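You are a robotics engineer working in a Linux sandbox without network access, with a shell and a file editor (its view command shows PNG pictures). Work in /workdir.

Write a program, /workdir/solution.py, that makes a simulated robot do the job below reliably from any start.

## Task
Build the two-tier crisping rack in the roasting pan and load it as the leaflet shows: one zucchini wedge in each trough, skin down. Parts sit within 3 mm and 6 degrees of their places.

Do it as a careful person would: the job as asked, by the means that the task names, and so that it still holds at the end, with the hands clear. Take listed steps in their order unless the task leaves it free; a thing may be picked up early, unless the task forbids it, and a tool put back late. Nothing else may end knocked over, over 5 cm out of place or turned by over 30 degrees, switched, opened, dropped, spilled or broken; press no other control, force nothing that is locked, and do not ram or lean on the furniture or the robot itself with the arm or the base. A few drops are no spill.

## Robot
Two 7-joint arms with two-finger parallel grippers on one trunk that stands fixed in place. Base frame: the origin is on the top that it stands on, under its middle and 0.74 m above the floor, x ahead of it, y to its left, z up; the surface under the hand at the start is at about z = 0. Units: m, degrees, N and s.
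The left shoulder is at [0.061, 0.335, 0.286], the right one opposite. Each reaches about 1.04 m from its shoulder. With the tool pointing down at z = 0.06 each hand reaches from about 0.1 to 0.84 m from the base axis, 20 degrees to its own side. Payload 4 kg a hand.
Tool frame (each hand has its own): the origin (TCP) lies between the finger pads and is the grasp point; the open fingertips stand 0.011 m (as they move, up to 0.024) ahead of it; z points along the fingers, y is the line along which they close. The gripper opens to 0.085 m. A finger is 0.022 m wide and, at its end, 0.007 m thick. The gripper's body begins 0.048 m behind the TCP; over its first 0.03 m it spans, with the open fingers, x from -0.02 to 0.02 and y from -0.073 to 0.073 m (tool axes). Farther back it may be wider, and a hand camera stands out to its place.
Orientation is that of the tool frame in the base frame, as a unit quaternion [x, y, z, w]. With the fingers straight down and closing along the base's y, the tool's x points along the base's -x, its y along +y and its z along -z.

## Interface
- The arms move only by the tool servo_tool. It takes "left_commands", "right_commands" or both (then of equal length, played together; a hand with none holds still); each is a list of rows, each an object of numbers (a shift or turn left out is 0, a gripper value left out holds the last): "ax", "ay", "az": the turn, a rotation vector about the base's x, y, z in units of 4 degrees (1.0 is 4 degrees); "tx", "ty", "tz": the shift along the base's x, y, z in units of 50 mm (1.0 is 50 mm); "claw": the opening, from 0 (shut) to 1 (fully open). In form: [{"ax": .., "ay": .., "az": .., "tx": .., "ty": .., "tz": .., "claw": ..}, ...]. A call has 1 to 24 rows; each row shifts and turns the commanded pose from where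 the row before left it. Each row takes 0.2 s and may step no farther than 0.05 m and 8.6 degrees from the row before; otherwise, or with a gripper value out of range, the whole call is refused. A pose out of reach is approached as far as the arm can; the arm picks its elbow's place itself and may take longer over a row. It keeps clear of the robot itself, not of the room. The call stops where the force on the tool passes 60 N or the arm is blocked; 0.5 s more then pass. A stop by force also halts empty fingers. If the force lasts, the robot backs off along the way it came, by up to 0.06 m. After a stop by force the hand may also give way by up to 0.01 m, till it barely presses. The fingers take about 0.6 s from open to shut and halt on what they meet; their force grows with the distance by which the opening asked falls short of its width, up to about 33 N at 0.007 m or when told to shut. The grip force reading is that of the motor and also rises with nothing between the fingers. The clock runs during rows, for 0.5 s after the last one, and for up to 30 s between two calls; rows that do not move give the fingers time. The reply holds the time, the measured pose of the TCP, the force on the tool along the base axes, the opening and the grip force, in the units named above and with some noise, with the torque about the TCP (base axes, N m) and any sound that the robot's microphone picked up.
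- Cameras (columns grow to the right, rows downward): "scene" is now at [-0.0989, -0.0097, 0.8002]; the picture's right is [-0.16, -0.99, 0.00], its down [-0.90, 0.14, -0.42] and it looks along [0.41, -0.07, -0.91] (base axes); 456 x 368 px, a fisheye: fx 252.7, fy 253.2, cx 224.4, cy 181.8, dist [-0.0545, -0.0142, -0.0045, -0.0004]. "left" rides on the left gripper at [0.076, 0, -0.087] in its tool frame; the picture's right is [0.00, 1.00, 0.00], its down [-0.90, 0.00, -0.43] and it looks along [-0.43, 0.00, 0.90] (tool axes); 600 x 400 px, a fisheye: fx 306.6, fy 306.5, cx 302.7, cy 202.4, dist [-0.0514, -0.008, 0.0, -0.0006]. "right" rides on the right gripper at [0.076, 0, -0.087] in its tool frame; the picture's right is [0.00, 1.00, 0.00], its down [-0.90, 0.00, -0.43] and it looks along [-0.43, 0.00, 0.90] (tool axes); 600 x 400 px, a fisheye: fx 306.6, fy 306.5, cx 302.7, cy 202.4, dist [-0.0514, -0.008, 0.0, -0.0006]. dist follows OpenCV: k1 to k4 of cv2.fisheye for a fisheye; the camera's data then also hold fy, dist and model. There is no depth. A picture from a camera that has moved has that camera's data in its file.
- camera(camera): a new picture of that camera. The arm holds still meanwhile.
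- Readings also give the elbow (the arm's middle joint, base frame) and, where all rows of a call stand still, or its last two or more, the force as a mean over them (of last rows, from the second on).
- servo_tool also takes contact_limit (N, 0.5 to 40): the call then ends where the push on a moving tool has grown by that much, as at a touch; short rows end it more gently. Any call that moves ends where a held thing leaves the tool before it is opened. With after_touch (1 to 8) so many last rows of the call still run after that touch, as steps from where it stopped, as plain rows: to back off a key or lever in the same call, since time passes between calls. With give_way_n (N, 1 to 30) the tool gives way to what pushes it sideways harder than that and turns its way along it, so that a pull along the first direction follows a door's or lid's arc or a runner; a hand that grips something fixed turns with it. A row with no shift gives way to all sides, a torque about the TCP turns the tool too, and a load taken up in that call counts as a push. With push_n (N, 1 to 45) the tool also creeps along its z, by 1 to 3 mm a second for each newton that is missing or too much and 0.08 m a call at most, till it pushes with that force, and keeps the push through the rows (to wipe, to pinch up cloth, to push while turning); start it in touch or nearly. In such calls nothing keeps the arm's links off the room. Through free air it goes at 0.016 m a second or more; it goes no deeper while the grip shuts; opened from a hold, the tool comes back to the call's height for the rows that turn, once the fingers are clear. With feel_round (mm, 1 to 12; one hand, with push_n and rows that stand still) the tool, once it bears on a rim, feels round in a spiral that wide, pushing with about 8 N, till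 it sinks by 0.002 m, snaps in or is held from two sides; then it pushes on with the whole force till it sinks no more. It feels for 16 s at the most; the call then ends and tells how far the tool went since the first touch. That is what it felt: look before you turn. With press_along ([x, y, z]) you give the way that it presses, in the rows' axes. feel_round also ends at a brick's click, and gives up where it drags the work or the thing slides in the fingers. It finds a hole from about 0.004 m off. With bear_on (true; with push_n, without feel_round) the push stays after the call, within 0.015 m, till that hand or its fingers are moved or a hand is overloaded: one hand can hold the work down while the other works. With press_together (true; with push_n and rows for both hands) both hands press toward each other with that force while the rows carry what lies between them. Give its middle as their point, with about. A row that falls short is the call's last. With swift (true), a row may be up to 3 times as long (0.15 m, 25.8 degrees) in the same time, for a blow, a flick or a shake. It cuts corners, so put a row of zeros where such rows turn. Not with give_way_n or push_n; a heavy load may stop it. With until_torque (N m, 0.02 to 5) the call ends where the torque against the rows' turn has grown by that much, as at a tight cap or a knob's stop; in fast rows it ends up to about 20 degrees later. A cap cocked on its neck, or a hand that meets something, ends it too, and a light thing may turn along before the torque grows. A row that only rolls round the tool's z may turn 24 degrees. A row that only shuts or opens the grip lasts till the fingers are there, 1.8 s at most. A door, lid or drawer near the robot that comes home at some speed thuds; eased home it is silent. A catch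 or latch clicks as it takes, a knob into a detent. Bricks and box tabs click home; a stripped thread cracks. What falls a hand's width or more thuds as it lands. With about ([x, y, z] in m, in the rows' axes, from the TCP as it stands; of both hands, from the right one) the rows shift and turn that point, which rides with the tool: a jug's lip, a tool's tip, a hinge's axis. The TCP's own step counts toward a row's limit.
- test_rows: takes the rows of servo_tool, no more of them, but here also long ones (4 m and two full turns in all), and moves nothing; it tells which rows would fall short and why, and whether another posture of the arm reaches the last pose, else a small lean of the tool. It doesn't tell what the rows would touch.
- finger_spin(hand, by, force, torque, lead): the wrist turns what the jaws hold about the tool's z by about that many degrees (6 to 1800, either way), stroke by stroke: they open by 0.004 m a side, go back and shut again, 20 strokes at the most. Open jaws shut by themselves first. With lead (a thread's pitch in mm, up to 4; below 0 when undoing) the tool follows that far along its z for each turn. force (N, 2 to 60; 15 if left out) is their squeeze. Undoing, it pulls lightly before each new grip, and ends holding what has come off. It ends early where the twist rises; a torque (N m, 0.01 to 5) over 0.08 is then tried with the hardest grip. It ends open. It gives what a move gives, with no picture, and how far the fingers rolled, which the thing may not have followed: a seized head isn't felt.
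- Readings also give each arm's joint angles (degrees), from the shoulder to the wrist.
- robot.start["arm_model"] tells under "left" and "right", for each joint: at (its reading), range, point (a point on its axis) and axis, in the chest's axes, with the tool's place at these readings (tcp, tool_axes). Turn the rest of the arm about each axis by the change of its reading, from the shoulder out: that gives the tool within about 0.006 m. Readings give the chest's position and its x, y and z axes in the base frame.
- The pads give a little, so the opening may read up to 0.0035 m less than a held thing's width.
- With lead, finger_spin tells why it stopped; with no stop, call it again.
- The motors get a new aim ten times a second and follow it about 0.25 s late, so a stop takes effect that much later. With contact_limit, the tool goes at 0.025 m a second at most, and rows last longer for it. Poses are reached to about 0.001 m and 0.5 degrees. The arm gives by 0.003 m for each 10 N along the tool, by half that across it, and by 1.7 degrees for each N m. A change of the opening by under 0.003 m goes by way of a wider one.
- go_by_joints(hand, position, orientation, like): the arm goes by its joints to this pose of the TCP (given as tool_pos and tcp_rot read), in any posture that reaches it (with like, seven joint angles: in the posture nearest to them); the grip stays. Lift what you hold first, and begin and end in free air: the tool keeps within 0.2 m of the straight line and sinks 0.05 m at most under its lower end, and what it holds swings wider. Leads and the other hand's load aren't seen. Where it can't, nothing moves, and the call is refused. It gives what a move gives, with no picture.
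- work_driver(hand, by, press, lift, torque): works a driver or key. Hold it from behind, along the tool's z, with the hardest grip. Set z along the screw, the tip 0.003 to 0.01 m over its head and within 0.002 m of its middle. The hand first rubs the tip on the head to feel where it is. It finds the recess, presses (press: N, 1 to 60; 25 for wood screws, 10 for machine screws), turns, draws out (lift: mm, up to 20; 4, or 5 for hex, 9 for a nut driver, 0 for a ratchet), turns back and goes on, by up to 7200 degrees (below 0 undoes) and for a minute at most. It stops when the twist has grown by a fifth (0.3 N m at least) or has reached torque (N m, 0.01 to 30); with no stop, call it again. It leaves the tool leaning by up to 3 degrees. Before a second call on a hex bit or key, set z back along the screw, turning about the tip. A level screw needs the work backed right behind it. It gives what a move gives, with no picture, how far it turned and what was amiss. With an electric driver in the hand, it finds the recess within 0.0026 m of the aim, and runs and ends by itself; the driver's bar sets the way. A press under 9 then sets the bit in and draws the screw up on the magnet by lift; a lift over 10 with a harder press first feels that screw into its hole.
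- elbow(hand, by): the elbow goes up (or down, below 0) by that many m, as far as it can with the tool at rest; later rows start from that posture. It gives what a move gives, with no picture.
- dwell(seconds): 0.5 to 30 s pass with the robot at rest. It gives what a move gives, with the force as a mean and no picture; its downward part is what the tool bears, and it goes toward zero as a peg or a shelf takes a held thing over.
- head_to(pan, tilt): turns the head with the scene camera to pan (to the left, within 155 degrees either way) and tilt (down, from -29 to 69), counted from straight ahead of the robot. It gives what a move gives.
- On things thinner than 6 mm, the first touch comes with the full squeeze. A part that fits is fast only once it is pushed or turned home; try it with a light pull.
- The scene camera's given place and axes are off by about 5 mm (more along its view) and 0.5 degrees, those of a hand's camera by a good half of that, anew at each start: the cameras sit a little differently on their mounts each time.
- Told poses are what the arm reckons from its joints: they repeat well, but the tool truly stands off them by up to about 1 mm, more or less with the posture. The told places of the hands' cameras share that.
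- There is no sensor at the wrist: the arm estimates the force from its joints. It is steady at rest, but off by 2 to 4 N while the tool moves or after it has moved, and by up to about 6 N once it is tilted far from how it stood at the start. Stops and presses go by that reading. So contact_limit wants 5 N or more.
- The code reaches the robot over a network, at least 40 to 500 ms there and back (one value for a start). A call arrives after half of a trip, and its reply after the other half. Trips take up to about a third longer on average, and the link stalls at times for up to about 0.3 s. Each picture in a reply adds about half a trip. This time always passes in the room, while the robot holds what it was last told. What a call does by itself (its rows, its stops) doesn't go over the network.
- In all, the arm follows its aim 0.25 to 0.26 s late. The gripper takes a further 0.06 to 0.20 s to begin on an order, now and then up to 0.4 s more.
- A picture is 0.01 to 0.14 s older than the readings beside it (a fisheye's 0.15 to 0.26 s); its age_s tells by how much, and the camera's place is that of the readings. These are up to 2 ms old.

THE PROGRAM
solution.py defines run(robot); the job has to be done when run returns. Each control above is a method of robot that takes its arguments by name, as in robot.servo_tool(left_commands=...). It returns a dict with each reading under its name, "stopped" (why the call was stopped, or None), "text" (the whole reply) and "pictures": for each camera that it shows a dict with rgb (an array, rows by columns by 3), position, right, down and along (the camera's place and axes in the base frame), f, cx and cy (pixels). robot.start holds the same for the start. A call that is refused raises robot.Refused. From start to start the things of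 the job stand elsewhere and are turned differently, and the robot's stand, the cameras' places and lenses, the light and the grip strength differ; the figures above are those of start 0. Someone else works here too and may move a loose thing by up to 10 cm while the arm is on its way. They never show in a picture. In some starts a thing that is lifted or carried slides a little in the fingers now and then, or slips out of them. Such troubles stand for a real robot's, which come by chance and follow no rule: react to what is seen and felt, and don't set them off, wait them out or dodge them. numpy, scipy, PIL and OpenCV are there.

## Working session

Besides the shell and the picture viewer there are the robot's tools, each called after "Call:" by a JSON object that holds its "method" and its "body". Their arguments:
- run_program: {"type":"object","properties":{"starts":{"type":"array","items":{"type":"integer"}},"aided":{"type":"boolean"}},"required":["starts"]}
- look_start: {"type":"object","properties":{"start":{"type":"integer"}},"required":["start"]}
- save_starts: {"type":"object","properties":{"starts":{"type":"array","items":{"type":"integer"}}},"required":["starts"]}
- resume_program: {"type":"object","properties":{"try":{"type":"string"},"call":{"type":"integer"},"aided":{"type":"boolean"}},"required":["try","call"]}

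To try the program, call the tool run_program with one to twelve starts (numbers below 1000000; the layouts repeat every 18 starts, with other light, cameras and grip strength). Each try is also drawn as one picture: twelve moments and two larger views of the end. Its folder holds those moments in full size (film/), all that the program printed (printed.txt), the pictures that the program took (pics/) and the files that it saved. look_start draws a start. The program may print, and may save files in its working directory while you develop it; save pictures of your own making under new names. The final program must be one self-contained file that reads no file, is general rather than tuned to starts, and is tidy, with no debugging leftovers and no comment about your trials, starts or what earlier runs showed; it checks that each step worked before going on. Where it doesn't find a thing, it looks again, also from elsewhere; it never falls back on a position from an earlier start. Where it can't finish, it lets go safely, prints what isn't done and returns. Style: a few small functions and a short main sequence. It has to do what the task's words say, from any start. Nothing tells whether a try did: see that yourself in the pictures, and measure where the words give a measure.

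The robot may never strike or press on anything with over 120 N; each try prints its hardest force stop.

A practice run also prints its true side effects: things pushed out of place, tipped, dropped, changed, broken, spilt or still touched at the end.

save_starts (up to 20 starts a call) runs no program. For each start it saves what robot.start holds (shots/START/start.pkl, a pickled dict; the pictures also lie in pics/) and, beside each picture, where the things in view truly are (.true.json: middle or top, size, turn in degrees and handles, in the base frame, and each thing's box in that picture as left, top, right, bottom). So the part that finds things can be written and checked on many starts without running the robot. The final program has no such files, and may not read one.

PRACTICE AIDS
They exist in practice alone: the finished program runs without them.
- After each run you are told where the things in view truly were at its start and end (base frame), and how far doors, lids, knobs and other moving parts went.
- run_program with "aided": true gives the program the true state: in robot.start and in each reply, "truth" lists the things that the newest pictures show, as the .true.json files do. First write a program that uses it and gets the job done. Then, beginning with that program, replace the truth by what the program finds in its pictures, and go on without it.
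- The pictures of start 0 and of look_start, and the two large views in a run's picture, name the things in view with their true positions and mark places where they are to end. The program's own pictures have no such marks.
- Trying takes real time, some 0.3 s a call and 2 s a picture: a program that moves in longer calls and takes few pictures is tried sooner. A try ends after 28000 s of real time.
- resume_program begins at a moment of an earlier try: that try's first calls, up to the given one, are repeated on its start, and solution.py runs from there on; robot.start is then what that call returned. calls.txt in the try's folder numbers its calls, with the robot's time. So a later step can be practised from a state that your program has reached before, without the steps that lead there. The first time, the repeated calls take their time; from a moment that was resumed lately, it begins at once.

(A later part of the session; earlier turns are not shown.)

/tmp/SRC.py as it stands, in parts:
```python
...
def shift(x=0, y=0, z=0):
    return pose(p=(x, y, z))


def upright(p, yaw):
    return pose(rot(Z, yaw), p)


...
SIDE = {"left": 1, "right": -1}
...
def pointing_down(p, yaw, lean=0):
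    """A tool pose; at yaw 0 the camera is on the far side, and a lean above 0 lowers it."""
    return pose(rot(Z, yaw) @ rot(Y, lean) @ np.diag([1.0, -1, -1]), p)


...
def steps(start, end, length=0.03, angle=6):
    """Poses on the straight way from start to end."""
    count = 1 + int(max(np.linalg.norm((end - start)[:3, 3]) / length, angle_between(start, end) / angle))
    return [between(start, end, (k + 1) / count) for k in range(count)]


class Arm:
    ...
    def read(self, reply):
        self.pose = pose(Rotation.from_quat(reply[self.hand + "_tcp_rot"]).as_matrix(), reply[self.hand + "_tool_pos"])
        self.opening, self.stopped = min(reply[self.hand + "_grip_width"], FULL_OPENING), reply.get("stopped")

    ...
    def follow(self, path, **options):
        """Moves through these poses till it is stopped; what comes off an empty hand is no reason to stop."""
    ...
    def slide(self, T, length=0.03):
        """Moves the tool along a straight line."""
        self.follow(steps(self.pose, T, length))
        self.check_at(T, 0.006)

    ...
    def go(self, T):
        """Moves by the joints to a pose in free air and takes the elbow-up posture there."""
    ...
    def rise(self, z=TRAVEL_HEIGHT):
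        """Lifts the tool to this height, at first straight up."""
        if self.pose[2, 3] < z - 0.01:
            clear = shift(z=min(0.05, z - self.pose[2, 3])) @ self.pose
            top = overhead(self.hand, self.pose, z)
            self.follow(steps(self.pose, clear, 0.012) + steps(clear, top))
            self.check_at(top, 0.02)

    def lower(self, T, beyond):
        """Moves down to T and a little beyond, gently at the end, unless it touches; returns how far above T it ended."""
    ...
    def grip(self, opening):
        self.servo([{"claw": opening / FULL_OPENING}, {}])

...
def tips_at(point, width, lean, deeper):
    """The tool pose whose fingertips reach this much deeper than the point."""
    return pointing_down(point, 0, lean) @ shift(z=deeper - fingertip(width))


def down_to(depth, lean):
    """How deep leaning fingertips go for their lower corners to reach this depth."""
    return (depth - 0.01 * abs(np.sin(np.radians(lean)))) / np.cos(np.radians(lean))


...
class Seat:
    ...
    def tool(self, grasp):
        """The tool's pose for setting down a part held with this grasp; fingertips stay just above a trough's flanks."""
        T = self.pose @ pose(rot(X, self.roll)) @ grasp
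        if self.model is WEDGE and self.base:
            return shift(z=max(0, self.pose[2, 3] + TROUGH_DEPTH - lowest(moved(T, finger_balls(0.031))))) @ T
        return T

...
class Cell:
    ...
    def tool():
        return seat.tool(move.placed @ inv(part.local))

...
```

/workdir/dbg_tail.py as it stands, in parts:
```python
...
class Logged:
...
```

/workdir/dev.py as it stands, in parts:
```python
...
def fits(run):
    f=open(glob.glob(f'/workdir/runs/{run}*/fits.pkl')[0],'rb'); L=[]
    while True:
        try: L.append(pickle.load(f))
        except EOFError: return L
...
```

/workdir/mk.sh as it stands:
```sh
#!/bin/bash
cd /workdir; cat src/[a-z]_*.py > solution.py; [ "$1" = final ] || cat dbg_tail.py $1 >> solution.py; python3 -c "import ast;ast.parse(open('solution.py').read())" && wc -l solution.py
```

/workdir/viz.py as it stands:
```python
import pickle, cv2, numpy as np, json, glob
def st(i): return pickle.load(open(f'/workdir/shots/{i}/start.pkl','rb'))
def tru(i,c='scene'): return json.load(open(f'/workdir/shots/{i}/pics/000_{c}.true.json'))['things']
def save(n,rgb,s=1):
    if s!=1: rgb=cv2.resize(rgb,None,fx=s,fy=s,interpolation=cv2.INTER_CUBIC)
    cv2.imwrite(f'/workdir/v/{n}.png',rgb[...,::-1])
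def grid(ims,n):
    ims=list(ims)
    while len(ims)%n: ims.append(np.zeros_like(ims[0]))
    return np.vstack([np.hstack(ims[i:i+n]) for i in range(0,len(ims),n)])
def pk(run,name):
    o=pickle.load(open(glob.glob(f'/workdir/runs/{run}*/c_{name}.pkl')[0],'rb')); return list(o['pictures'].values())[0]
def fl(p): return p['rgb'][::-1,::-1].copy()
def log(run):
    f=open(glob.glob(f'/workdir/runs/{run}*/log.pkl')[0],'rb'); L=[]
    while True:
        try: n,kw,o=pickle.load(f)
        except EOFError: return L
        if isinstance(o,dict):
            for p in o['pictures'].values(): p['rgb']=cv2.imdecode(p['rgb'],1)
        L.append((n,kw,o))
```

View /workdir/v/a.png

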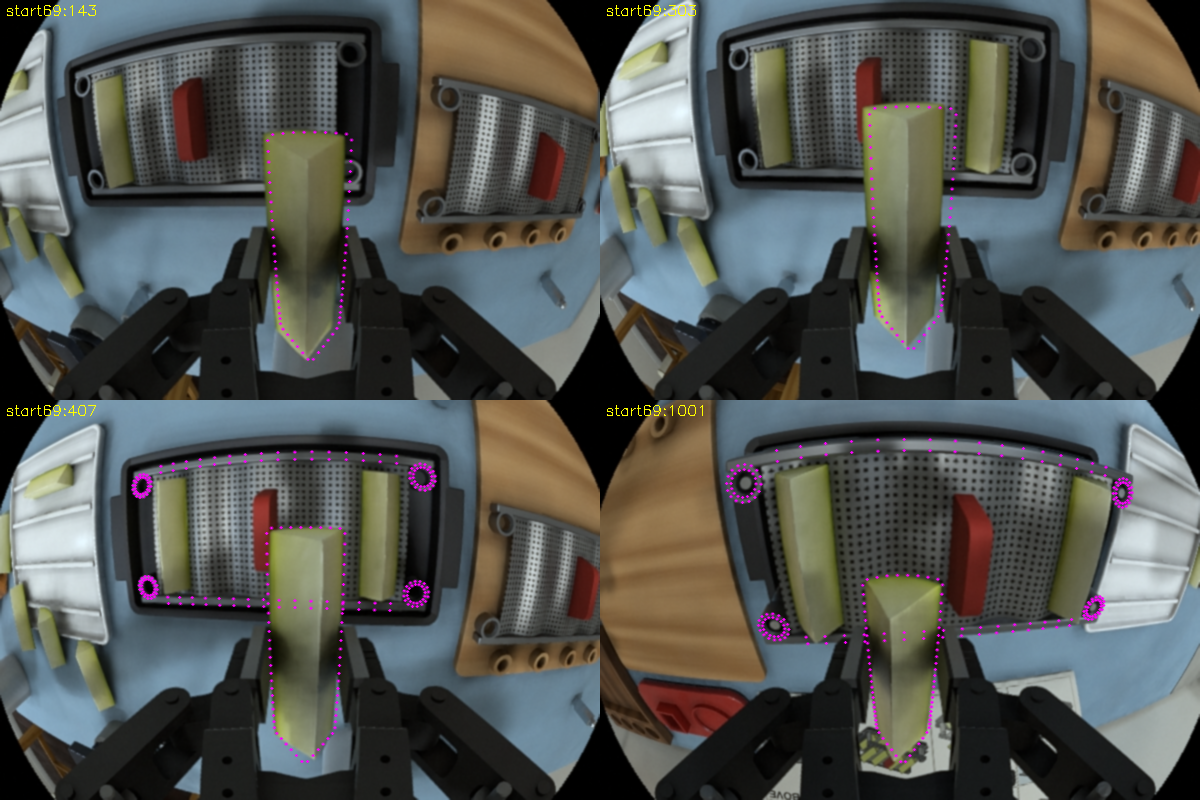

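```bash
cd /workdir && cat > x17.py <<'E'
def run(robot):
    global _R
    _R = R = Logged(robot)
    arms = {h: Arm(R, h) for h in SIDE}
    a = arms['right']; a.rise()
    p = np.array([0.467, 0.268, 0])
    def state():
        R.dwell(seconds=0.5); a.read(R.latest); R.camera(camera=a.hand)
        t = min([t for t in R.truth if 'wedge' in t['name']], key=lambda t: np.linalg.norm(np.array(t['centre'][:2]) - p[:2]))
        return t
    def frame(t):
        yaw = min((t['yaw'] - 90 + k for k in (-360, -180, 0, 180, 360)), key=lambda y: abs(y - 89))
        return upright((*t['centre'][:2], 0), yaw)
    a.go(pointing_down((0.467, 0.22, 0.2), 89))
    first = True
    for sq, x, lean, deep in ((0.0262, -0.03, 0, 0), (0.0262, -0.03, 7, 0), (0.022, -0.03, 0, 0), (0.022, -0.03, 7, 0), (0.0, -0.03, 0, 0), (0.0, -0.03, 7, 0), (0, -0.03, -7, 0), (0.0, -0.03, -14, 0), (0.0, -0.04, 0, 0), (0, -0.02, 21, 0), (0.0262, -0.02, 21, 0), (0.0262, -0.03, 0, 0)):
        t = state(); W = frame(t); p = W[:3, 3]
        if t['tilt'] > 30: print('fallen'); break
        T = W @ tips_at((x, 0, 0), 0.031, lean, down_to(0, lean))
        a.grip(0.036); a.slide(shift(z=0.05) @ T); gap = a.lower(T, 0.002)
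        a.grip(sq); f = R.latest[a.hand + '_grasp_force']; w = a.opening; S = a.pose
        out = []
        for z in (0.02, 0.05):
            a.follow(steps(a.pose, shift(z=z) @ S, 0.012)); t = state(); out.append((t['centre'][2], t['tilt'], a.opening))
            if a.opening < 0.027: break
        else:
            a.follow(steps(a.pose, shift(y=-0.05) @ a.pose, 0.03) + steps(shift(y=-0.05) @ a.pose, a.pose, 0.03)); R.dwell(seconds=5); t = state(); out.append((t['centre'][2], t['tilt'], a.opening))
        print(sq, x, lean, 'gap %.1f' % (gap * 1000), 'F', f, w, out)
        if a.opening > 0.027: a.lower(shift(y=-0.002) @ S, 0.001)
        a.grip(0.036); a.follow(steps(a.pose, shift(z=0.08) @ S, 0.02))
    a.rise()
E
./mk.sh x17.py
```

```text
1810 solution.py
```

Call:
{"method": "resume_program", "body": {"try": "050_start61", "call": 182, "aided": true}}

```text
start 61: the program crashed; ended at 557 s after 185 calls; force stops 0; side effects: none; picture: runs/051_start61/film.png
truly, at the start (base frame, m): roasting pan middle [0.294, 0.073, 0.012], turned -87.0 degrees; trough tray middle [0.28, -0.25, 0.036], turned -90.0 degrees; zucchini wedge middle [0.372, 0.515, 0.015], turned 98.0 degrees; zucchini wedge middle [0.117, 0.22, 0.015], turned -155.0 degrees; zucchini wedge middle [0.387, 0.396, 0.02], turned -176.0 degrees; zucchini wedge middle [0.223, 0.299, 0.028], turned 131.0 degrees; trough tray middle [0.418, -0.25, 0.036], turned -90.0 degrees; zucchini wedge middle [0.16, 0.415, 0.015], turned 10.0 degrees; zucchini wedge middle [0.26, 0.542, 0.023], turned -167.0 degrees; zucchini wedge middle [0.467, 0.268, 0.015], turned 179.0 degrees; zucchini wedge middle [0.458, 0.141, 0.015], turned 172.0 degrees; rack post middle [0.186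, -0.411, 0.037], turned 113.0 degrees; rack post middle [0.144, -0.347, 0.037], turned -144.0 degrees; rack post middle [0.183, -0.104, 0.037], turned 147.0 degrees; rack post middle [0.109, -0.053, 0.037], turned -173.0 degrees; leaflet middle [0.61, 0.075, 0.133], turned -90.0 degrees
truly, at the end (base frame, m): roasting pan middle [0.294, 0.073, 0.012], turned -87.0 degrees; trough tray middle [0.28, -0.25, 0.036], turned -90.0 degrees; zucchini wedge middle [0.372, 0.515, 0.015], turned 98.0 degrees; zucchini wedge middle [0.295, 0.037, 0.026], turned -87.0 degrees; zucchini wedge middle [0.385, 0.396, 0.02], turned -176.0 degrees; zucchini wedge middle [0.299, -0.014, 0.026], turned 93.0 degrees; trough tray middle [0.294, 0.074, 0.028], turned -87.0 degrees; zucchini wedge middle [0.16, 0.415, 0.015], turned 10.0 degrees; zucchini wedge middle [0.259, 0.542, 0.023], turned -167.0 degrees; zucchini wedge middle [0.462, 0.254, 0.015], turned -179.0 degrees; zucchini wedge middle [0.29, 0.162, 0.026], turned 93.0 degrees; rack post middle [0.186, -0.411, 0.037], turned 113.0 degrees; rack post middle [0.144, -0.347, 0.037], turned -144.0 degrees; rack post middle [0.183, -0.104, 0.037], turned 147.0 degrees; rack post middle [0.109, -0.053, 0.037], turned -173.0 degrees; leaflet middle [0.61, 0.075, 0.133], turned -90.0 degrees
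0.0262 -0.03 0 gap -0.5 F 12.6 0.0304 [(0.032, 0, 0.0304), (0.065, 0, 0.0304), (0.064, 0, 0.0304)]
0.0262 -0.03 7 gap -0.4 F 14.2 0.0304 [(0.029, 15, 0.0279), (0.061, 15, 0.0279), (0.06, 15, 0.0279)]
0.022 -0.03 0 gap -0.6 F 25.1 0.03 [(0.032, 0, 0.03), (0.064, 0, 0.03), (0.064, 0, 0.03)]
0.022 -0.03 7 gap -0.6 F 25.6 0.03 [(0.028, 13, 0.0279), (0.061, 13, 0.0279), (0.061, 13, 0.0279)]
0.0 -0.03 0 gap -0.4 F 23.8 0.03 [(0.032, 0, 0.03), (0.065, 0, 0.03), (0.064, 0, 0.03)]
0.0 -0.03 7 gap -0.4 F 26.8 0.03 [(0.032, 0, 0.03), (0.064, 0, 0.03), (0.054, 31, 0.0252)]
0 -0.03 -7 gap -0.4 F 26.9 0.03 [(0.025, 17, 0.0269)]
0.0 -0.03 -14 gap -0.2 F 26.7 0.03 [(0.032, 0, 0.03), (0.064, 0, 0.03), (0.064, 0, 0.03)]
0.0 -0.04 0 gap -0.7 F 27.5 0.03 [(0.033, 0, 0.0296), (0.064, 0, 0.0296), (0.065, 0, 0.0296)]
Traceback (most recent call last):
  File "solution.py", line 1799, in run
    a.grip(0.036); a.slide(shift(z=0.05) @ T); gap = a.lower(T, 0.002)
                   ~~~~~~~^^^^^^^^^^^^^^^^^^^
  File "solution.py", line 748, in slide
    self.check_at(T, 0.006)
    ~~~~~~~~~~~~~^^^^^^^^^^
  File "solution.py", line 743, in check_at
    raise Trouble(f"the {self.hand} hand did not get there: {self.stopped or 'it fell short'}")
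<run_path>.Trouble: the right hand did not get there: it fell short
```

```bash
cd /workdir && cat > x18.py <<'E'
def run(robot):
    global _R
    _R = R = Logged(robot)
    arms = {h: Arm(R, h) for h in SIDE}
    a = arms['right']; a.rise()
    p = np.array([0.467, 0.268, 0])
    def state():
        R.camera(camera=a.hand)
        return min([t for t in R.truth if 'wedge' in t['name']], key=lambda t: np.linalg.norm(np.array(t['centre'][:2]) - p[:2]))
    def frame(t):
        yaw = min((t['yaw'] - 90 + k for k in (-360, -180, 0, 180, 360)), key=lambda y: abs(y - 89))
        return upright((*t['centre'][:2], 0), yaw)
    a.go(pointing_down((0.467, 0.22, 0.2), 89))
    home = upright((0.45, -0.02, 0), 89)
    cases = [(0.0262, -0.03, 0, 0)] + [(0.0262, x, lean, 0) for lean in (3, 5, 7, 10, 12, 14, 17, 21, 28, 35) for x, lean in ((-0.025, lean), (-0.025, -lean))]
    cases += [(0.0262, -0.025, lean, up) for up in (0.001, 0.002) for lean in (0, 7, 14, 21)] + [(0.0262, 0, 7, 0), (0.0262, 0, -7, 0), (0.022, -0.025, 21, 0), (0.022, -0.025, 3, 0)]
    for sq, x, lean, up in cases:
        t = state(); W = frame(t); p = W[:3, 3]
        if t['tilt'] > 30: print('fallen'); break
        G = tips_at((x, 0, 0), 0.031, lean, down_to(0, lean)); T = shift(z=up) @ W @ G
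        a.grip(0.036); a.follow(steps(a.pose, shift(z=0.03) @ T)); gap = a.lower(T, 0 if up else 0.002)
        a.grip(sq); f = R.latest[a.hand + '_grasp_force']; w = a.opening; S = a.pose
        out = []
        a.follow(steps(a.pose, shift(z=0.03) @ S, 0.012)); out.append(a.opening)
        E = shift(z=gap + up) @ home @ G
        if a.opening > 0.027:
            a.follow(steps(a.pose, shift(y=-0.04, z=0.03) @ E, 0.03) + steps(shift(y=-0.04, z=0.03) @ E, shift(z=0.03) @ E, 0.03)); R.dwell(seconds=8); a.read(R.latest)
            p = home[:3, 3]; t = state(); out.append((t['centre'][2], t['tilt'], a.opening))
        print(sq, x, lean, up, 'gap %.1f' % (gap * 1000), 'F', f, w, out)
        if a.opening > 0.027: a.lower(E, 0.001)
        a.grip(0.036); a.follow(steps(a.pose, shift(z=0.06) @ a.pose, 0.02))
    a.rise()
E
./mk.sh x18.py
```

```text
1811 solution.py
```

Call:
{"method": "resume_program", "body": {"try": "050_start61", "call": 182, "aided": true}}

```text
start 61: the program ran to its end; ended at 1095 s after 450 calls; force stops 0; side effects: none; picture: runs/052_start61/film.png
truly, at the start (base frame, m): roasting pan middle [0.294, 0.073, 0.012], turned -87.0 degrees; trough tray middle [0.28, -0.25, 0.036], turned -90.0 degrees; zucchini wedge middle [0.372, 0.515, 0.015], turned 98.0 degrees; zucchini wedge middle [0.117, 0.22, 0.015], turned -155.0 degrees; zucchini wedge middle [0.387, 0.396, 0.02], turned -176.0 degrees; zucchini wedge middle [0.223, 0.299, 0.028], turned 131.0 degrees; trough tray middle [0.418, -0.25, 0.036], turned -90.0 degrees; zucchini wedge middle [0.16, 0.415, 0.015], turned 10.0 degrees; zucchini wedge middle [0.26, 0.542, 0.023], turned -167.0 degrees; zucchini wedge middle [0.467, 0.268, 0.015],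 turned 179.0 degrees; zucchini wedge middle [0.458, 0.141, 0.015], turned 172.0 degrees; rack post middle [0.186, -0.411, 0.037], turned 113.0 degrees; rack post middle [0.144, -0.347, 0.037], turned -144.0 degrees; rack post middle [0.183, -0.104, 0.037], turned 147.0 degrees; rack post middle [0.109, -0.053, 0.037], turned -173.0 degrees; leaflet middle [0.61, 0.075, 0.133], turned -90.0 degrees
truly, at the end (base frame, m): roasting pan middle [0.294, 0.073, 0.012], turned -87.0 degrees; trough tray middle [0.28, -0.25, 0.036], turned -90.0 degrees; zucchini wedge middle [0.372, 0.515, 0.015], turned 98.0 degrees; zucchini wedge middle [0.295, 0.037, 0.026], turned -87.0 degrees; zucchini wedge middle [0.386, 0.396, 0.02], turned -176.0 degrees; zucchini wedge middle [0.299, -0.014, 0.026], turned 93.0 degrees; trough tray middle [0.294, 0.074, 0.028], turned -87.0 degrees; zucchini wedge middle [0.16, 0.415, 0.015], turned 10.0 degrees; zucchini wedge middle [0.259, 0.542, 0.023], turned -167.0 degrees; zucchini wedge middle [0.45, -0.02, 0.015], turned 179.0 degrees; zucchini wedge middle [0.29, 0.162, 0.026], turned 93.0 degrees; rack post middle [0.186, -0.411, 0.037], turned 113.0 degrees; rack post middle [0.144, -0.347, 0.037], turned -144.0 degrees; rack post middle [0.183, -0.104, 0.037], turned 147.0 degrees; rack post middle [0.109, -0.053, 0.037], turned -173.0 degrees; leaflet middle [0.61, 0.075, 0.133], turned -90.0 degrees
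0.0262 -0.03 0 0 gap -0.4 F 12.6 0.0304 [0.0304, (0.044, 0, 0.0304)]
0.0262 -0.025 3 0 gap -0.4 F 11.9 0.0304 [0.0304, (0.044, 1, 0.0304)]
0.0262 -0.025 -3 0 gap -0.4 F 12.1 0.0304 [0.0304, (0.044, 1, 0.0304)]
0.0262 -0.025 5 0 gap -0.4 F 12.0 0.0304 [0.0304, (0.044, 0, 0.0304)]
0.0262 -0.025 -5 0 gap -0.3 F 12.5 0.0304 [0.0304, (0.044, 1, 0.0304)]
0.0262 -0.025 7 0 gap -0.4 F 13.3 0.0304 [0.0275, (0.04, 18, 0.0275)]
0.0262 -0.025 -7 0 gap -0.2 F 14.4 0.0304 [0.0304, (0.044, 0, 0.0304)]
0.0262 -0.025 10 0 gap -0.2 F 13.1 0.0304 [0.0304, (0.044, 1, 0.0304)]
0.0262 -0.025 -10 0 gap -0.5 F 14.9 0.0304 [0.026]
0.0262 -0.025 12 0 gap -0.0 F 12.6 0.0304 [0.0304, (0.044, 1, 0.0304)]
0.0262 -0.025 -12 0 gap -0.6 F 12.8 0.0304 [0.0279, (0.039, 16, 0.0279)]
0.0262 -0.025 14 0 gap -0.3 F 14.3 0.0304 [0.0304, (0.044, 1, 0.0304)]
0.0262 -0.025 -14 0 gap -0.3 F 14.2 0.0304 [0.0304, (0.044, 0, 0.0304)]
0.0262 -0.025 17 0 gap -0.2 F 12.3 0.0304 [0.0304, (0.044, 0, 0.0304)]
0.0262 -0.025 -17 0 gap -0.3 F 11.6 0.0304 [0.0304, (0.044, 1, 0.0304)]
0.0262 -0.025 21 0 gap -0.3 F 13.4 0.0304 [0.0304, (0.044, 1, 0.0304)]
0.0262 -0.025 -21 0 gap -0.5 F 12.9 0.0304 [0.0304, (0.043, 1, 0.0304)]
0.0262 -0.025 28 0 gap 0.0 F 12.5 0.0304 [0.0304, (0.043, 0, 0.0304)]
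0.0262 -0.025 -28 0 gap -0.3 F 13.9 0.0304 [0.0304, (0.044, 1, 0.0304)]
0.0262 -0.025 35 0 gap 0.1 F 12.2 0.0304 [0.0304, (0.044, 1, 0.0304)]
0.0262 -0.025 -35 0 gap -0.3 F 14.3 0.0304 [0.0304, (0.043, 1, 0.0304)]
0.0262 -0.025 0 0.001 gap 0.4 F 12.4 0.0304 [0.0304, (0.044, 1, 0.0304)]
0.0262 -0.025 7 0.001 gap 0.7 F 12.1 0.0304 [0.026]
0.0262 -0.025 14 0.001 gap 0.0 F 11.8 0.0304 [0.0304, (0.044, 1, 0.0304)]
0.0262 -0.025 21 0.001 gap 0.8 F 12.0 0.0304 [0.0304, (0.043, 1, 0.0304)]
0.0262 -0.025 0 0.002 gap 1.3 F 12.7 0.03 [0.03, (0.044, 0, 0.03)]
0.0262 -0.025 7 0.002 gap 0.4 F 12.8 0.03 [0.0256]
0.0262 -0.025 14 0.002 gap 0.2 F 12.3 0.0304 [0.0304, (0.044, 1, 0.0304)]
0.0262 -0.025 21 0.002 gap 0.5 F 12.2 0.0304 [0.0304, (0.044, 1, 0.0304)]
0.0262 0 7 0 gap -0.5 F 14.7 0.0304 [0.0304, (0.043, 1, 0.0304)]
0.0262 0 -7 0 gap -0.6 F 14.6 0.0304 [0.026]
0.022 -0.025 21 0 gap -0.1 F 25.1 0.03 [0.03, (0.044, 1, 0.03)]
0.022 -0.025 3 0 gap -0.5 F 24.7 0.03 [0.03, (0.044, 0, 0.03)]
```

```bash
cd /workdir && grep -v "insp\|fit roasting\|fit tray\|held\|fit post\|fit platter" runs/050_start65/notes.txt | sed -n '/SHOVE wedge left loose open 0.036/,$p' | grep -v "^.\{10\}  \(grip\|lower\)" | cut -c1-170 | head -70; grep -h "HANDOVER\|lean" runs/047*/printed.txt runs/047*/notes.txt | head -20
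```

```text
253   388 SHOVE wedge left loose open 0.036 [0.248, 0.686, 0.008] [-76.0, 15.2, 6.5] 45
258   402   fit wedge  1 0.81 OK [1.8, -0.0, 1.2] [-1.4, 1.8, -0.7] err [0.5, 1.4, 0.0] tilt 7/5
262   406   fit wedge  2 0.84 OK [0.4, -0.2, 0.5] [-1.6, -3.0, 0.1] err [0.1, 1.3, 0.6] tilt 4/5
276   430   fit wedge  1 0.53 OK [2.6, 14.3, -16.1] [-18.0, -4.7, 0.7] err [0.2, 1.8, 1.2] tilt 19/29
276   430 PICK post right cost 0.2 [0.14, 0.075, 0.043] yaw 90 lean 0 off 0 -> post [0.048, -0.12]
305   480 SEATED post misfit 0.66 [-2.0, -0.2, 1.2] [-0.2, -0.1, -0.7]
305   480 PICK post right cost 0.2 [0.1, 0.181, 0.038] yaw 0 lean 0 off 0 -> post [-0.048, -0.12]
334   527 SEATED post misfit 0.69 [-2.1, 0.2, 0.0] [-0.0, -0.2, -0.7]
334   527 PICK post left cost 0.4 [0.122, -0.073, 0.038] yaw -90 lean 15 off -4 -> post [0.048, 0.12]
354   565 elbow off 0.09 left servo_tool [0.263, 0.2939, 0.653]
364   577 SEATED post misfit 0.19 [0.3, -0.2, 1.1] [0.0, -0.2, -0.5]
364   577 PICK post left cost 1.1 [0.095, -0.207, 0.038] yaw 30 lean 30 off -7 -> post [-0.048, 0.12]
393   620 SEATED post misfit 0.22 [0.0, 0.7, 0.3] [0.0, -0.2, -0.4]
402   631   fit wedge  2 0.89 OK [0.0, 0.3, 0.0] [0.3, 0.0, 0.0] err [1.1, 0.6, -0.1] tilt 1/0
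402   631   fit wedge  2 0.85 OK [-0.2, -0.1, -0.0] [-0.0, 0.1, 0.1] err [1.1, 0.4, -0.4] tilt 1/0
402   631   fit wedge  2 0.94 OK [0.2, 0.3, 0.1] [0.3, -0.1, 0.0] err [0.9, 0.2, 0.1] tilt 2/0
402   631   fit wedge  2 0.90 OK [-0.1, -0.3, 0.2] [0.1, 0.1, -0.1] err [1.1, 0.1, 0.0] tilt 2/0
402   631 SHOVE tray right seated open 0.022 [0.321, 0.223, 0.004] [0.6, 0.4, 0.0] 0
435   681   fit wedge  2 0.90 OK [0.2, -0.0, -0.0] [0.0, 0.0, -0.1] err [0.9, 0.4, -0.3] tilt 1/0
435   681   fit wedge  2 0.86 OK [-0.0, -0.0, -0.0] [0.1, 0.1, 0.1] err [0.8, 0.1, -0.7] tilt 1/0
435   681   fit wedge  2 0.92 OK [0.1, -0.2, 0.1] [-0.2, 0.0, -0.1] err [1.5, 1.1, 0.1] tilt 2/0
435   681   fit wedge  2 0.90 OK [0.1, -0.1, 0.1] [-0.1, 0.1, 0.1] err [1.0, -0.3, -0.2] tilt 1/0
435   681 PICK tray right cost 0.3 [0.28, -0.1, 0.011] yaw -0 lean 10 off -2 -> upper tray [0.0, 0.0]
464   724 SEATED upper tray misfit 0.46 [0.8, 0.7, 0.0] [-0.0, -0.3, 0.2]
474   743 SHOVE tray right seated open 0.022 [0.321, 0.225, 0.066] [-0.5, -1.4, 0.0] 0
506   790 PICK wedge left cost 1.3 [0.482, 0.566, -0.002] yaw 91 lean 0 off -10 -> wedge on the upper tray [0.0, -0.087]
510   796   fit wedge  1 0.97 OK [-0.7, -0.5, 0.0] [-0.2, -0.1, 0.0] err [-0.5, 1.9, -2.2] tilt 3/0
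514   801   fit wedge  2 0.93 OK [0.2, 0.2, 1.2] [-0.1, 2.6, 0.0] err [-0.2, 1.1, -1.0] tilt 0/0
533   829   fit wedge  1 0.89 OK [-0.7, 0.2, 0.2] [-0.4, 0.1, -0.0] err [1.0, 0.5, -1.0] tilt 0/0
533   829 SEATED wedge on the upper tray misfit 0.53 [-1.0, 1.1, -1.0] [-0.3, -0.1, -0.0]
533   829 PICK wedge left cost 2.0 [0.228, 0.508, 0.013] yaw 112 lean 7 off -10 -> wedge on the upper tray [0.0, 0.087]
538   837   fit wedge  1 0.97 OK [-0.2, 1.4, 0.8] [-0.3, 0.8, -0.1] err [-0.5, 1.7, 0.6] tilt 2/0
542   841   fit wedge  2 0.92 OK [0.6, 0.0, -0.8] [-0.4, -0.0, -0.1] err [-0.2, 1.2, -0.2] tilt 2/0
561   868   fit wedge  1 0.93 OK [1.0, -0.9, 0.0] [1.1, -0.0, 0.0] err [0.9, 0.2, -0.4] tilt 1/2
561   868 SEATED wedge on the upper tray misfit 0.21 [0.7, 0.5, -0.4] [1.1, -0.4, 0.1]
561   868 PICK wedge left cost 5.9 [0.131, 0.44, 0.0] yaw 92 lean 21 off 32 -> wedge on the upper tray [0.0, -0.036]
566   885   fit wedge  1 0.98 OK [-2.2, -0.6, -0.4] [0.3, 1.2, 0.4] err [-0.3, 0.9, -0.6] tilt 3/0
570   890   fit wedge  2 0.92 OK [-0.6, 0.5, 0.8] [1.4, 0.2, 0.1] err [-0.1, 1.4, 0.2] tilt 2/0
590   920   fit wedge  1 0.88 OK [-1.3, 0.8, 0.1] [-1.5, -0.1, -0.4] err [0.1, 0.8, -0.3] tilt 1/0
590   920 SEATED wedge on the upper tray misfit 0.77 [-1.1, 1.7, -0.3] [-1.4, -0.1, -0.4]
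590   920 TROUBLE no wedge can be taken
656  1015 found ro1.00 pl0.80 le0.78 tr0.85 we0.90 we0.86 we0.92 we0.90 po0.71 po0.70 po0.79 po0.83 tr0.67 we0.88 we0.89 we0.93 weS33_0.71 cl0.00
665  1037   fit wedge  2 0.92 OK [-0.3, -0.0, -0.1] [1.1, 0.0, -0.1] err [0.3, 0.8, -0.6] tilt 0/0
665  1037   fit wedge  2 0.92 OK [-0.2, -0.7, 0.1] [-0.4, 0.0, -0.2] err [0.8, 0.2, -0.3] tilt 1/0
665  1037   fit wedge  2 0.94 OK [-0.3, 1.0, -0.1] [0.3, 0.2, -0.1] err [0.6, -0.0, -0.8] tilt 1/0
665  1037 SHOVE wedge right seated open 0.027 [0.324, 0.19, 0.073] [0.9, 0.0, 0.0] 0
670  1047   fit wedge  1 0.92 OK [1.0, 0.2, 0.0] [-0.2, 1.2, -0.3] err [1.6, 1.3, -0.5] tilt 1/0
674  1051   fit wedge  2 0.86 OK [-0.6, -0.5, 0.6] [-1.5, -1.3, -0.0] err [0.7, 1.0, 0.1] tilt 2/0
686  1065   fit wedge  1 0.90 OK [0.7, -0.6, -0.4] [0.6, 0.9, 0.4] err [1.6, 1.5, -0.3] tilt 2/0
696  1083   fit wedge  2 0.89 OK [-0.9, -0.1, -0.0] [1.1, -0.3, 0.2] err [0.6, 1.0, -0.0] tilt 1/0
696  1083   fit wedge  2 0.94 OK [0.1, 0.1, 0.2] [0.1, -0.1, 0.1] err [0.9, 0.2, 0.2] tilt 1/0
696  1083   fit wedge  2 0.86 OK [-0.3, -0.1, 0.1] [-0.1, 0.0, -0.1] err [0.3, -0.3, -0.7] tilt 1/0
696  1083 PICK wedge left cost 3.2 [0.174, 0.636, 0.007] yaw 95 lean 7 off 20 -> wedge on the upper tray [0.0, 0.036]
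700  1091   fit wedge  1 0.88 OK [3.1, -1.4, -5.7] [-9.2, 1.6, -0.1] err [0.8, 1.5, -1.8] tilt 20/29
701  1093 TROUBLE there is no room to take the wedge
772  1177 found ro1.00 pl0.82 le0.86 tr0.85 we0.90 we0.86 we0.92 we0.90 po0.71 po0.70 po0.79 po0.83 tr0.73 we0.89 we0.94 we0.86 weS35_0.76 cl0.00
781  1199   fit wedge  2 0.90 OK [0.1, -0.0, -0.1] [-0.1, -0.1, -0.0] err [0.9, 1.0, 0.1] tilt 1/0
781  1199   fit wedge  2 0.94 OK [-0.1, -0.0, 0.1] [-0.6, 0.0, -0.0] err [1.0, 0.4, 0.5] tilt 2/0
781  1199   fit wedge  2 0.93 OK [0.2, -0.0, 0.1] [0.0, 0.0, 0.1] err [0.6, -0.2, -0.4] tilt 1/0
781  1199 PICK wedge left cost 4.0 [0.174, 0.637, 0.008] yaw 94 lean 14 off 31 -> wedge on the upper tray [0.0, 0.036]
785  1207   fit wedge  1 0.89 OK [2.1, -1.0, -6.4] [-10.8, -0.4, -1.0] err [0.6, 1.0, -1.5] tilt 22/29
786  1209 TROUBLE there is no room to take the wedge
845  1284 found ro1.00 pl0.74 le0.83 tr0.85 we0.90 we0.86 we0.92 we0.90 po0.71 po0.70 po0.79 po0.83 tr0.72 we0.90 we0.94 we0.93 weS33_0.85 cl0.00
854  1308   fit wedge  2 0.90 OK [-0.1, -0.1, -0.1] [-0.2, -0.1, -0.1] err [0.7, 1.2, -0.1] tilt 1/0
854  1308   fit wedge  2 0.92 OK [-0.1, -0.3, 0.0] [-0.8, 0.0, 0.1] err [0.8, 0.6, 0.5] tilt 2/0
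854  1308   fit wedge  2 0.93 OK [-0.0, 0.1, 0.0] [0.3, 0.0, -0.1] err [0.6, 0.1, -0.3] tilt 1/0
854  1308 SHOVE wedge left loose open 0.016 [0.176, 0.638, 0.003] [-0.0, 17.4, 7.6] 0
858  1319   fit wedge  1 0.94 OK [1.7, -0.8, -1.5] [-1.9, 1.0, -0.3] err [0.5, 1.1, -1.5] tilt 25/29
862  1324   fit wedge  2 0.93 OK [0.2, -0.3, 0.8] [-1.3, -1.0, -0.3] err [0.2, 1.0, -0.8] tilt 27/29
875  1341   fit wedge  1 0.92 OK [-0.6, 0.1, -1.5] [26.2, -1.2, 2.0] err [-0.7, 0.9, 0.3] tilt 1/0
```

```bash
cd /workdir && python3 t31.py 050_start65 250 943 shirt | grep shirt | cut -c1-200; python3 pv.py 050_start65:260 050_start65:276 050_start65:701 050_start65:862; cat src/e_scene.py
```

```text
class Thing:
    """A thing on the mat; with a base (another thing or an arm) it moves along with that."""

    def __init__(self, model, T, share=0.0):
        self.model, self.local, self.share, self.base, self.shoves = model, T, share, None, 0
        self.in_cloth = 0.0  # for a wedge, how much of its end along x is surrounded by cloth

    @property
    def pose(self):
        return self.base.pose @ self.local if self.base else self.local

    def put(self, T, base):
        self.base, self.local = base, inv(base.pose) @ T if base else T

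    @contextmanager
    def supposed(self, T):
        """Lets a loose thing be in another pose for a while."""
        actual, self.local = self.local, T
        yield
        self.local = actual

    def balls(self):
        return moved(self.pose, self.model.balls)

    def overlaps(self, others):
        return any(clearance(self.balls(), other.balls()) < -0.005 for other in others)


def refine(views, model, T, freedom, last):
    """Fits to all views, then closely to each of the last one or two; where that agrees poorly, also from poses round T."""
    def attempt(start):
        rough, _ = fit(views, model, start, freedom)
        poses, shares = zip(*(fit([view], model, rough, np.minimum(freedom, [0.0005] * 3 + [0.1] * 3), (2, 2))
                              for view in views[-last:]))
        return between(poses[0], poses[-1], 0.5), max(shares)

    best = attempt(T)
    if best[1] < 0.7:
        loose = np.diag(np.r_[freedom[:3], np.radians(freedom[3:])])[np.array(freedom) > [0.001] * 3 + [1] * 3]
        other = max((attempt(T @ nudge(k * axis)) for axis in loose for k in (-2, 2, -4.5, 4.5)), key=lambda found: found[1])
        if other[1] > best[1] + 0.15:
            return other
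    return best


def find_slide(views, T):
    """The pose of a held post, which may have slid down through the fingers."""
    fits = [fit(views, HELD_POST, shift(z=-drop) @ T, (0.0004, 0.0004, 0.001, 0.3, 0.3, 0.01), (3, 2))
            for drop in np.arange(0, 0.021, 0.002)]
    best = max(fits, key=lambda found: found[1])
    return best if best[1] > fits[0][1] + 0.12 else fits[0]


def chance(views, T, model=POST):
    """The share of edges that agree just beside this pose, as they do on any busy ground."""
    return np.mean([fit(views, model, shift(x, y) @ T, [1e-5] * 6, (2,))[1] for x, y in product((-0.005, 0.005), repeat=2)])


def socket_filled(views, T):
    """Whether the views speak for a post in this pose rather than for the empty socket, which shows more clearly."""
    post, socket = (fit(views, model, T, [0.0005] * 3 + [0.3] * 3, (3, 2))[1] - chance(views, T, model) for model in (POST, SOCKET))
    return post > socket - 0.25


def nearest(views, T, count=7):
    return sorted(views, key=lambda view: apart(view.camera, T))[:count]


def merit(views, part):
    """How well the outline, the colour and the surroundings speak for a found part."""
    near = nearest(views, part.pose)
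    green = coverage(near[:5], part.balls()[:9, :3], "green", WEDGE_GREEN).mean()
    if part.model is POST:
        mat = coverage(near[:5], ring(part.pose[:3, 3] * [1, 1, 0], 0.03, 16)[:, :3], "blue", MAT_BLUE).mean()
        return part.share - chance(near, part.pose) + 0.1 * mat - 0.2 * green
    if part.model is WEDGE:
        return part.share * (green > 0.4) - 0.15 * (tilt_of(part.pose) > 35)
    if part.model is FALLEN:
        flesh, skin = (apply(part.pose, np.linspace((-0.04, 0.008, z), (0.04, 0.008, z), 9)) for z in (0.0165, 0.001))
        shows = max(coverage([view], flesh, "green", WEDGE_GREEN).mean() for view in near) > 0.8
        return part.share * (shows and coverage(near, skin, "grey", SKIN_GREY).mean() < 0.3) - 0.1
    return part.share


def in_cloth(views, T):
    """How much cloth shows round the end along x of a wedge in this pose."""
    points = [(x, s * 0.022, 0.005) for x in (0.025, 0.035, 0.045) for s in SIGNS] + [(0.056, y, 0.005) for y in (-0.01, 0, 0.01)]
    return coverage(nearest(views, T, 5), apply(T, points), "red", CLOTH_RED).mean()


def find(views, model, area, poses, count, marker=None):
    """Likely things of one model; a marker is a part of it that is easier to search for."""
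    found = []
    for T, _ in search(views, marker or model, area, poses, count):
        near = nearest(views, T)
        if marker is HANDLE:
            T, _ = fit(near, HANDLE, T, (0.003, 0.003, 0.004, 0.05, 0.05, 3), (5, 3, 2))
        for reaches in ((9, 6, 4), (5, 3, 2, 2)):
            T, share = fit(near, model, T, model.freedom, reaches)
        found.append(Thing(model, T, share))
    return found


def resting(heights, step, span=180, tipped=np.eye(4)):
    return [upright(Z * z, yaw) @ tipped for z in heights for yaw in range(-span // 2, span // 2, step)]


def find_parts(views, model, area):
    """Likely trays, posts or wedges, in every way that they can lie."""
    if model is TRAY:
        return [tray for z in (0.008, 0.035, 0.066) for tray in find(views, TRAY, area, resting([z], 5), 6, HANDLE)]
    if model is POST:
        return (find(views, POST, area, [shift(z=0.037)], 14, CAP) + find(views, POST, area, [shift(z=0.049)], 10, CAP) +
                find(views, POST, area, resting((0.0095, 0.022, 0.042), 8, tipped=pose(rot(Y, 90))), 20, SHINE))
    views = [view.without_cloth() for view in views]
    fallen = [resting((0.002, 0.016, 0.076), 10, tipped=upright(0 * Z, yaw) @ ON_SIDE) for yaw in (0, 180)]
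    return sum((find(views, FALLEN, area, poses, 20, FALLEN_OUTLINE) for poses in fallen),
               find(views, WEDGE, area, resting((0.002, 0.016, 0.076), 10), 26))


def patches(views, area, channel, least):
    """Grid points where most views from above show this much of a colour, each with its distance from the patch's edge."""
    points = plane(area, 0.005, 0.004)
    votes = np.zeros(points.shape[:2])
    for view in views:
        uv = view.project(points)
        usable = (sample(view.clear, uv) > 0.99) & (unit(view.camera[:3, 3] - points)[..., 2] > 0.75)
        votes += usable * np.where(sample(getattr(view, channel), uv) > least, 1, -2)
    mask = np.pad(cv2.morphologyEx(np.uint8(votes > 0), cv2.MORPH_OPEN, np.ones((6, 6), np.uint8)), 1)
    points[..., 2] = 0.004 * cv2.distanceTransform(mask, cv2.DIST_L2, 3)[1:-1, 1:-1]
    return points[::2, ::2][points[::2, ::2, 2] > 0]


def find_cloth(views, area):
    """Heaps of cloth and other reddish clutter, taken to rise from their edges."""
    x, y, inside = patches(views, area, "red", CLOTH_RED).T
    balls = np.c_[x, y, np.minimum(1.1 * inside - 0.008, 0.105), np.full(len(x), 0.005)]
    return Thing(CLOTH._replace(balls=balls), np.eye(4))


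def find_mat(picture):
    """The y of the mat's right and left edge, from the head camera's picture of the strip round the robot."""
    view = View(picture, camera_pose(picture))
    points = plane([(-0.06, -1.2), (0.06, 1.2)], 0, 0.004)
    uv = view.project(points)
    blue = sample(cv2.GaussianBlur(view.blue, (0, 0), 1), uv)
    seen = (sample(view.clear, uv) > 0.99) & (sample(view.colour, uv)[..., 2] > 40)
    mat = cv2.morphologyEx(np.uint8(seen & (blue > np.percentile(blue[seen], 80) - 7)), cv2.MORPH_OPEN, np.ones((7, 7)))
    ys = points[0, mat.any(0), 1]
    return ys.min(), ys.max()
```

View /workdir/v/a.png

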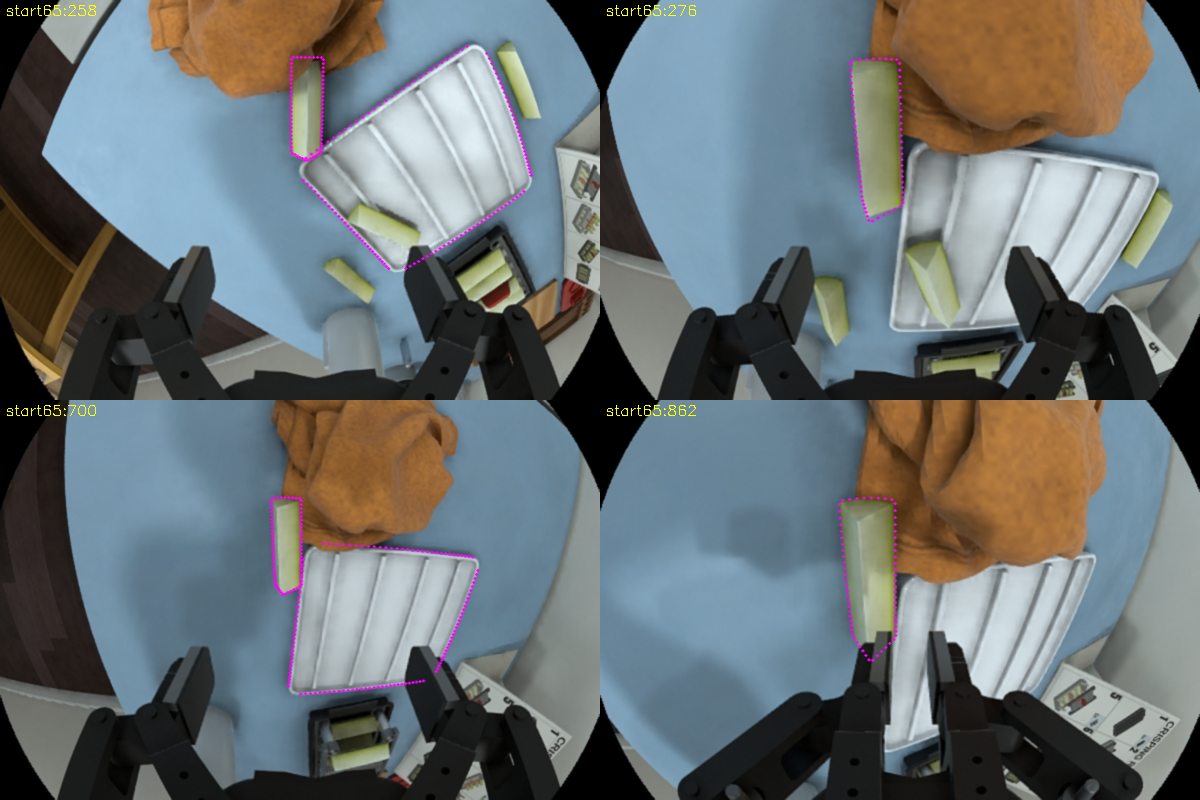

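```bash
cd /workdir && cat dev.py | head -60; cat > t84.py <<'E'
from dev import *
import glob,re
for d in sorted(glob.glob('runs/0[35][0-9]_start*')):
    run=d[5:]
    try: N=open(d+'/notes.txt').read().splitlines(); F=fits(run)
    except Exception as e: continue
    ins=sorted({int(l.split()[0]) for l in N if ' insp ' in l})
    rows={}
    for n in ins:
        f=[x for x in F if x['n']==n and x['name']!='survey']
        if not f: continue
        cam=f[0]['views'][0][1]; tool=f[0]['views'][0][3]; fw=tool[:2,0]; sd=np.array([-fw[1],fw[0]])
        for l in N:
            m=re.match(r' *(\d+) +\d+ +fit (roasting pan|tray|wedge) +2 .*err \[(.*)\]',l)
            if m and int(m[1])==n:
                e=np.array(eval('['+m[3]+']')); up=f[-1]['after'][2,3]>0.05
                rows.setdefault((m[2][:4]+('U' if up and m[2]!='roasting pan' else ''),round(fw[0])),[]).append((e[:2]@fw,e[:2]@sd,e[2]))
    if rows: print(run,' '.join('%s%+d[%d] %s'%(k[0],k[1],len(v),np.mean(v,0).round(1).tolist()) for k,v in rows.items()).replace(', ',','))
E
python3 t84.py
```

```text
import glob,sys,time,os
_src=''.join(open(f).read() for f in sorted(glob.glob('/workdir/src/[a-z]_*.py')))
open('/tmp/SRC.py','w').write(_src)
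exec(compile(_src,'/tmp/SRC.py','exec'))
from viz import *
np.set_printoptions(precision=4,suppress=True,linewidth=170)
def toolof(o,h): return pose(Rotation.from_quat(o[h+'_tcp_rot']).as_matrix(),o[h+'_tool_pos'])
def shots(run):
    out=[]; 
    for i,(n,kw,o) in enumerate(log(run)):
        if not isinstance(o,dict): continue
        if 'left_tool_pos' in o: last=o
        if n=='camera':
            c=kw['camera']; out.append(dict(i=i,cam=c,pic=o['pictures'][c],tool=None if c=='scene' else toolof(last,c),w=last.get(c+'_grip_width',0.085),truth=o.get('truth',[]),t=last['t']))
    return out
def issurvey(s): return s['tool'] is not None and abs(s['tool'][2,3]-0.25)<0.003 and abs(s['tool'][0,3]-0.3)<0.003
def load(run,only=issurvey,verbose=False):
    S=shots(run); V=[]
    for h in SIDE:
        Sh=[s for s in S if s['cam']==h and issurvey(s)][:8]
        mount,gain,share=calibrate([s['pic'] for s in Sh],inv(Sh[0]['tool'])@camera_pose(Sh[0]['pic']))
        if verbose: print(run,h,len(Sh),(mount[:3,3]*1000).round(1),gain.round(2),round(share,2))
        for s in S:
            if s['cam']==h and only(s):
                v=View(s['pic'],s['tool']@mount,gain); w=min(s['w'],0.0853)
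                v.hide(moved(s['tool'],np.r_[finger_balls(w),hand_balls(w)])); v.shot=s; v.tool=s['tool']; v.hand=h; V.append(v)
    V.sort(key=lambda v:v.shot['i'])
    return V,S
RUNS=sorted([os.path.basename(p) for p in glob.glob('/workdir/runs/00[78]_*')],key=lambda r:int(r.split('start')[1])%18)
def draw(v,items,k=2,mask=True,crop=None):
    im=np.clip(v.colour,0,255).astype(np.uint8)
    if mask: im[...,0]=np.where(v.clear>0,im[...,0],np.minimum(255,im[...,0].astype(int)+50))
    im=cv2.resize(im,None,fx=k,fy=k,interpolation=cv2.INTER_CUBIC)
    for m,T in items:
        e=m.edges(apply(inv(T),v.camera[:3,3])); uv=v.project(apply(T,e[:,:3]))
        for p in uv: cv2.circle(im,tuple(np.round(((p+0.5)*k-0.5)*16).astype(int).tolist()),14,(255,0,255),-1,cv2.LINE_AA,4)
    if crop is not None:
        c=((v.project(np.array(crop[0],float))+0.5)*k).astype(int); r=int(crop[1]*k)
        im=cv2.getRectSubPix(im,(2*r,2*r),(float(c[0]),float(c[1])))
    return im
def truths(S,name):
    d={}
    for s in S:
        if s['tool'] is not None and not issurvey(s): continue
        for t in s['truth']:
            if t['name']==name: d[tuple(t['centre'])]=t
    return list(d.values())
def mosaic(V,area,z,cell=0.001):
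    P=plane(area,z,cell); best=np.full(P.shape[:2],-1.0); out=np.zeros(P.shape[:2]+(3,),np.float32)
    for v in V:
        uv=v.project(P); w=unit(v.camera[:3,3]-P)[...,2]*(sample(v.clear,uv)>0.99); m=w>best
        out[m]=sample(v.colour,uv)[m]; best[m]=w[m]
    return np.clip(out,0,255).astype(np.uint8)[::-1,::-1].copy()
def fits(run):
    f=open(glob.glob(f'/workdir/runs/{run}*/fits.pkl')[0],'rb'); L=[]
    while True:
        try: L.append(pickle.load(f))
        except EOFError: return L
_LOG={}
def getlog(run):
030_start11 roas+1[16] [1.6,-2.0,0.9] tray+1[9] [1.2,-0.7,0.2] wedg+1[28] [1.7,-0.7,0.0] trayU+1[7] [1.9,-0.2,-0.1] wedgU+1[18] [2.6,0.1,0.2]
030_start12 roas+1[8] [0.3,1.1,0.1] tray+1[4] [-0.2,0.4,-0.3] wedg+1[12] [0.7,0.8,-0.1] trayU+1[4] [-0.2,0.7,-0.6] wedgU+1[8] [0.6,0.8,-0.5]
030_start13 roas+1[19] [0.6,-0.6,1.5] tray+1[12] [-0.2,0.3,-0.1] wedg+1[43] [0.7,0.5,-0.2] trayU+1[7] [-0.3,0.4,-0.0] wedgU+1[19] [0.7,0.3,-0.1]
030_start14 roas+1[15] [1.0,0.5,0.1] tray+1[8] [1.0,0.1,0.0] wedg+1[24] [1.7,0.3,0.2] trayU+1[7] [1.0,0.1,-0.2] wedgU+1[18] [2.0,0.1,0.4]
030_start8 roas+1[22] [0.1,1.0,2.1] tray+1[18] [-0.0,0.3,-0.2] wedg+1[63] [0.7,0.3,0.1] trayU+1[4] [-0.4,0.2,-0.0] wedgU+1[12] [0.3,0.2,0.4]
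030_start9 roas+1[29] [0.4,1.4,1.4] tray+1[4] [0.4,0.6,-0.1] wedg+1[12] [0.8,0.7,-0.2] trayU+1[25] [0.9,0.3,-1.0] wedgU+1[74] [1.2,0.6,-0.2]
038_start10 roas+1[18] [2.0,0.4,0.0] tray+1[18] [1.3,1.1,-0.4] wedg+1[68] [1.4,1.0,-0.4]
038_start11 roas+1[14] [1.8,-0.3,0.0] tray+1[7] [2.0,-0.1,-0.0] wedg+1[20] [2.2,0.0,-0.2] trayU+1[7] [1.8,-0.1,-0.6] wedgU+1[17] [2.0,-0.1,-0.4]
039_start10 roas+1[10] [2.5,0.6,0.0] tray+1[4] [1.5,1.1,-0.1] wedg+1[12] [1.5,1.1,-0.3] trayU+1[6] [0.9,11.1,-1.7] wedgU+1[3] [1.1,22.0,-2.3]
039_start15 roas+1[33] [3.9,-0.5,0.0] tray+1[12] [1.5,-0.5,-0.0] wedg+1[32] [1.9,-0.4,-0.3] trayU+1[21] [1.3,-0.5,-0.1] wedgU+1[52] [1.6,-0.6,-0.4]
039_start16 roas+1[13] [1.7,-0.4,0.0] tray+1[6] [1.2,-0.2,-0.5] wedg+1[20] [1.6,-0.3,-0.7] trayU+1[7] [0.8,-0.2,-0.8] wedgU+1[16] [1.7,-0.4,-0.7]
039_start17 roas+1[9] [0.6,0.3,0.0] tray+1[3] [0.4,0.6,0.1] wedg+1[8] [0.1,0.6,-0.0] trayU+1[6] [-0.2,0.1,-0.5] wedgU+1[8] [0.3,0.5,-0.3]
039_start7 roas+1[30] [1.7,0.5,0.0] tray+1[12] [1.5,0.7,-0.3] wedg+1[40] [1.7,0.6,-0.4] trayU+1[18] [1.9,0.7,-0.1] wedgU+1[46] [2.1,0.8,-0.1]
039_start9 roas+1[18] [3.0,0.6,0.0] tray+1[4] [0.5,0.0,0.0] wedg+1[12] [0.7,0.6,-0.0] trayU+1[14] [0.3,0.6,-0.4] wedgU+1[40] [0.7,0.4,-0.7]
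050_start61 roas+1[6] [-0.1,-0.1,0.0] tray+1[6] [0.6,-0.0,0.4] wedg+1[15] [1.2,-0.0,0.5]
050_start63 roas+1[6] [-0.3,0.6,0.0] tray+1[6] [0.0,0.6,0.2] wedg+1[17] [0.8,0.4,0.2] trayU+1[4] [0.2,0.2,-0.0] wedgU+1[5] [0.9,0.6,-0.2]
050_start65 roas+1[5] [-0.1,-0.3,0.0] tray+1[5] [0.4,0.3,-0.3] wedg+1[16] [1.0,0.2,-0.3] trayU+1[8] [0.2,-0.0,-0.4] wedgU+1[20] [0.7,0.4,-0.2]
050_start69 roas+1[9] [-0.1,-0.8,0.0] tray+1[9] [0.0,-0.9,0.1] wedg+1[24] [0.6,-0.8,0.1] trayU+1[5] [-0.3,-1.0,-0.0] wedgU+1[8] [0.6,-1.0,0.0]
```

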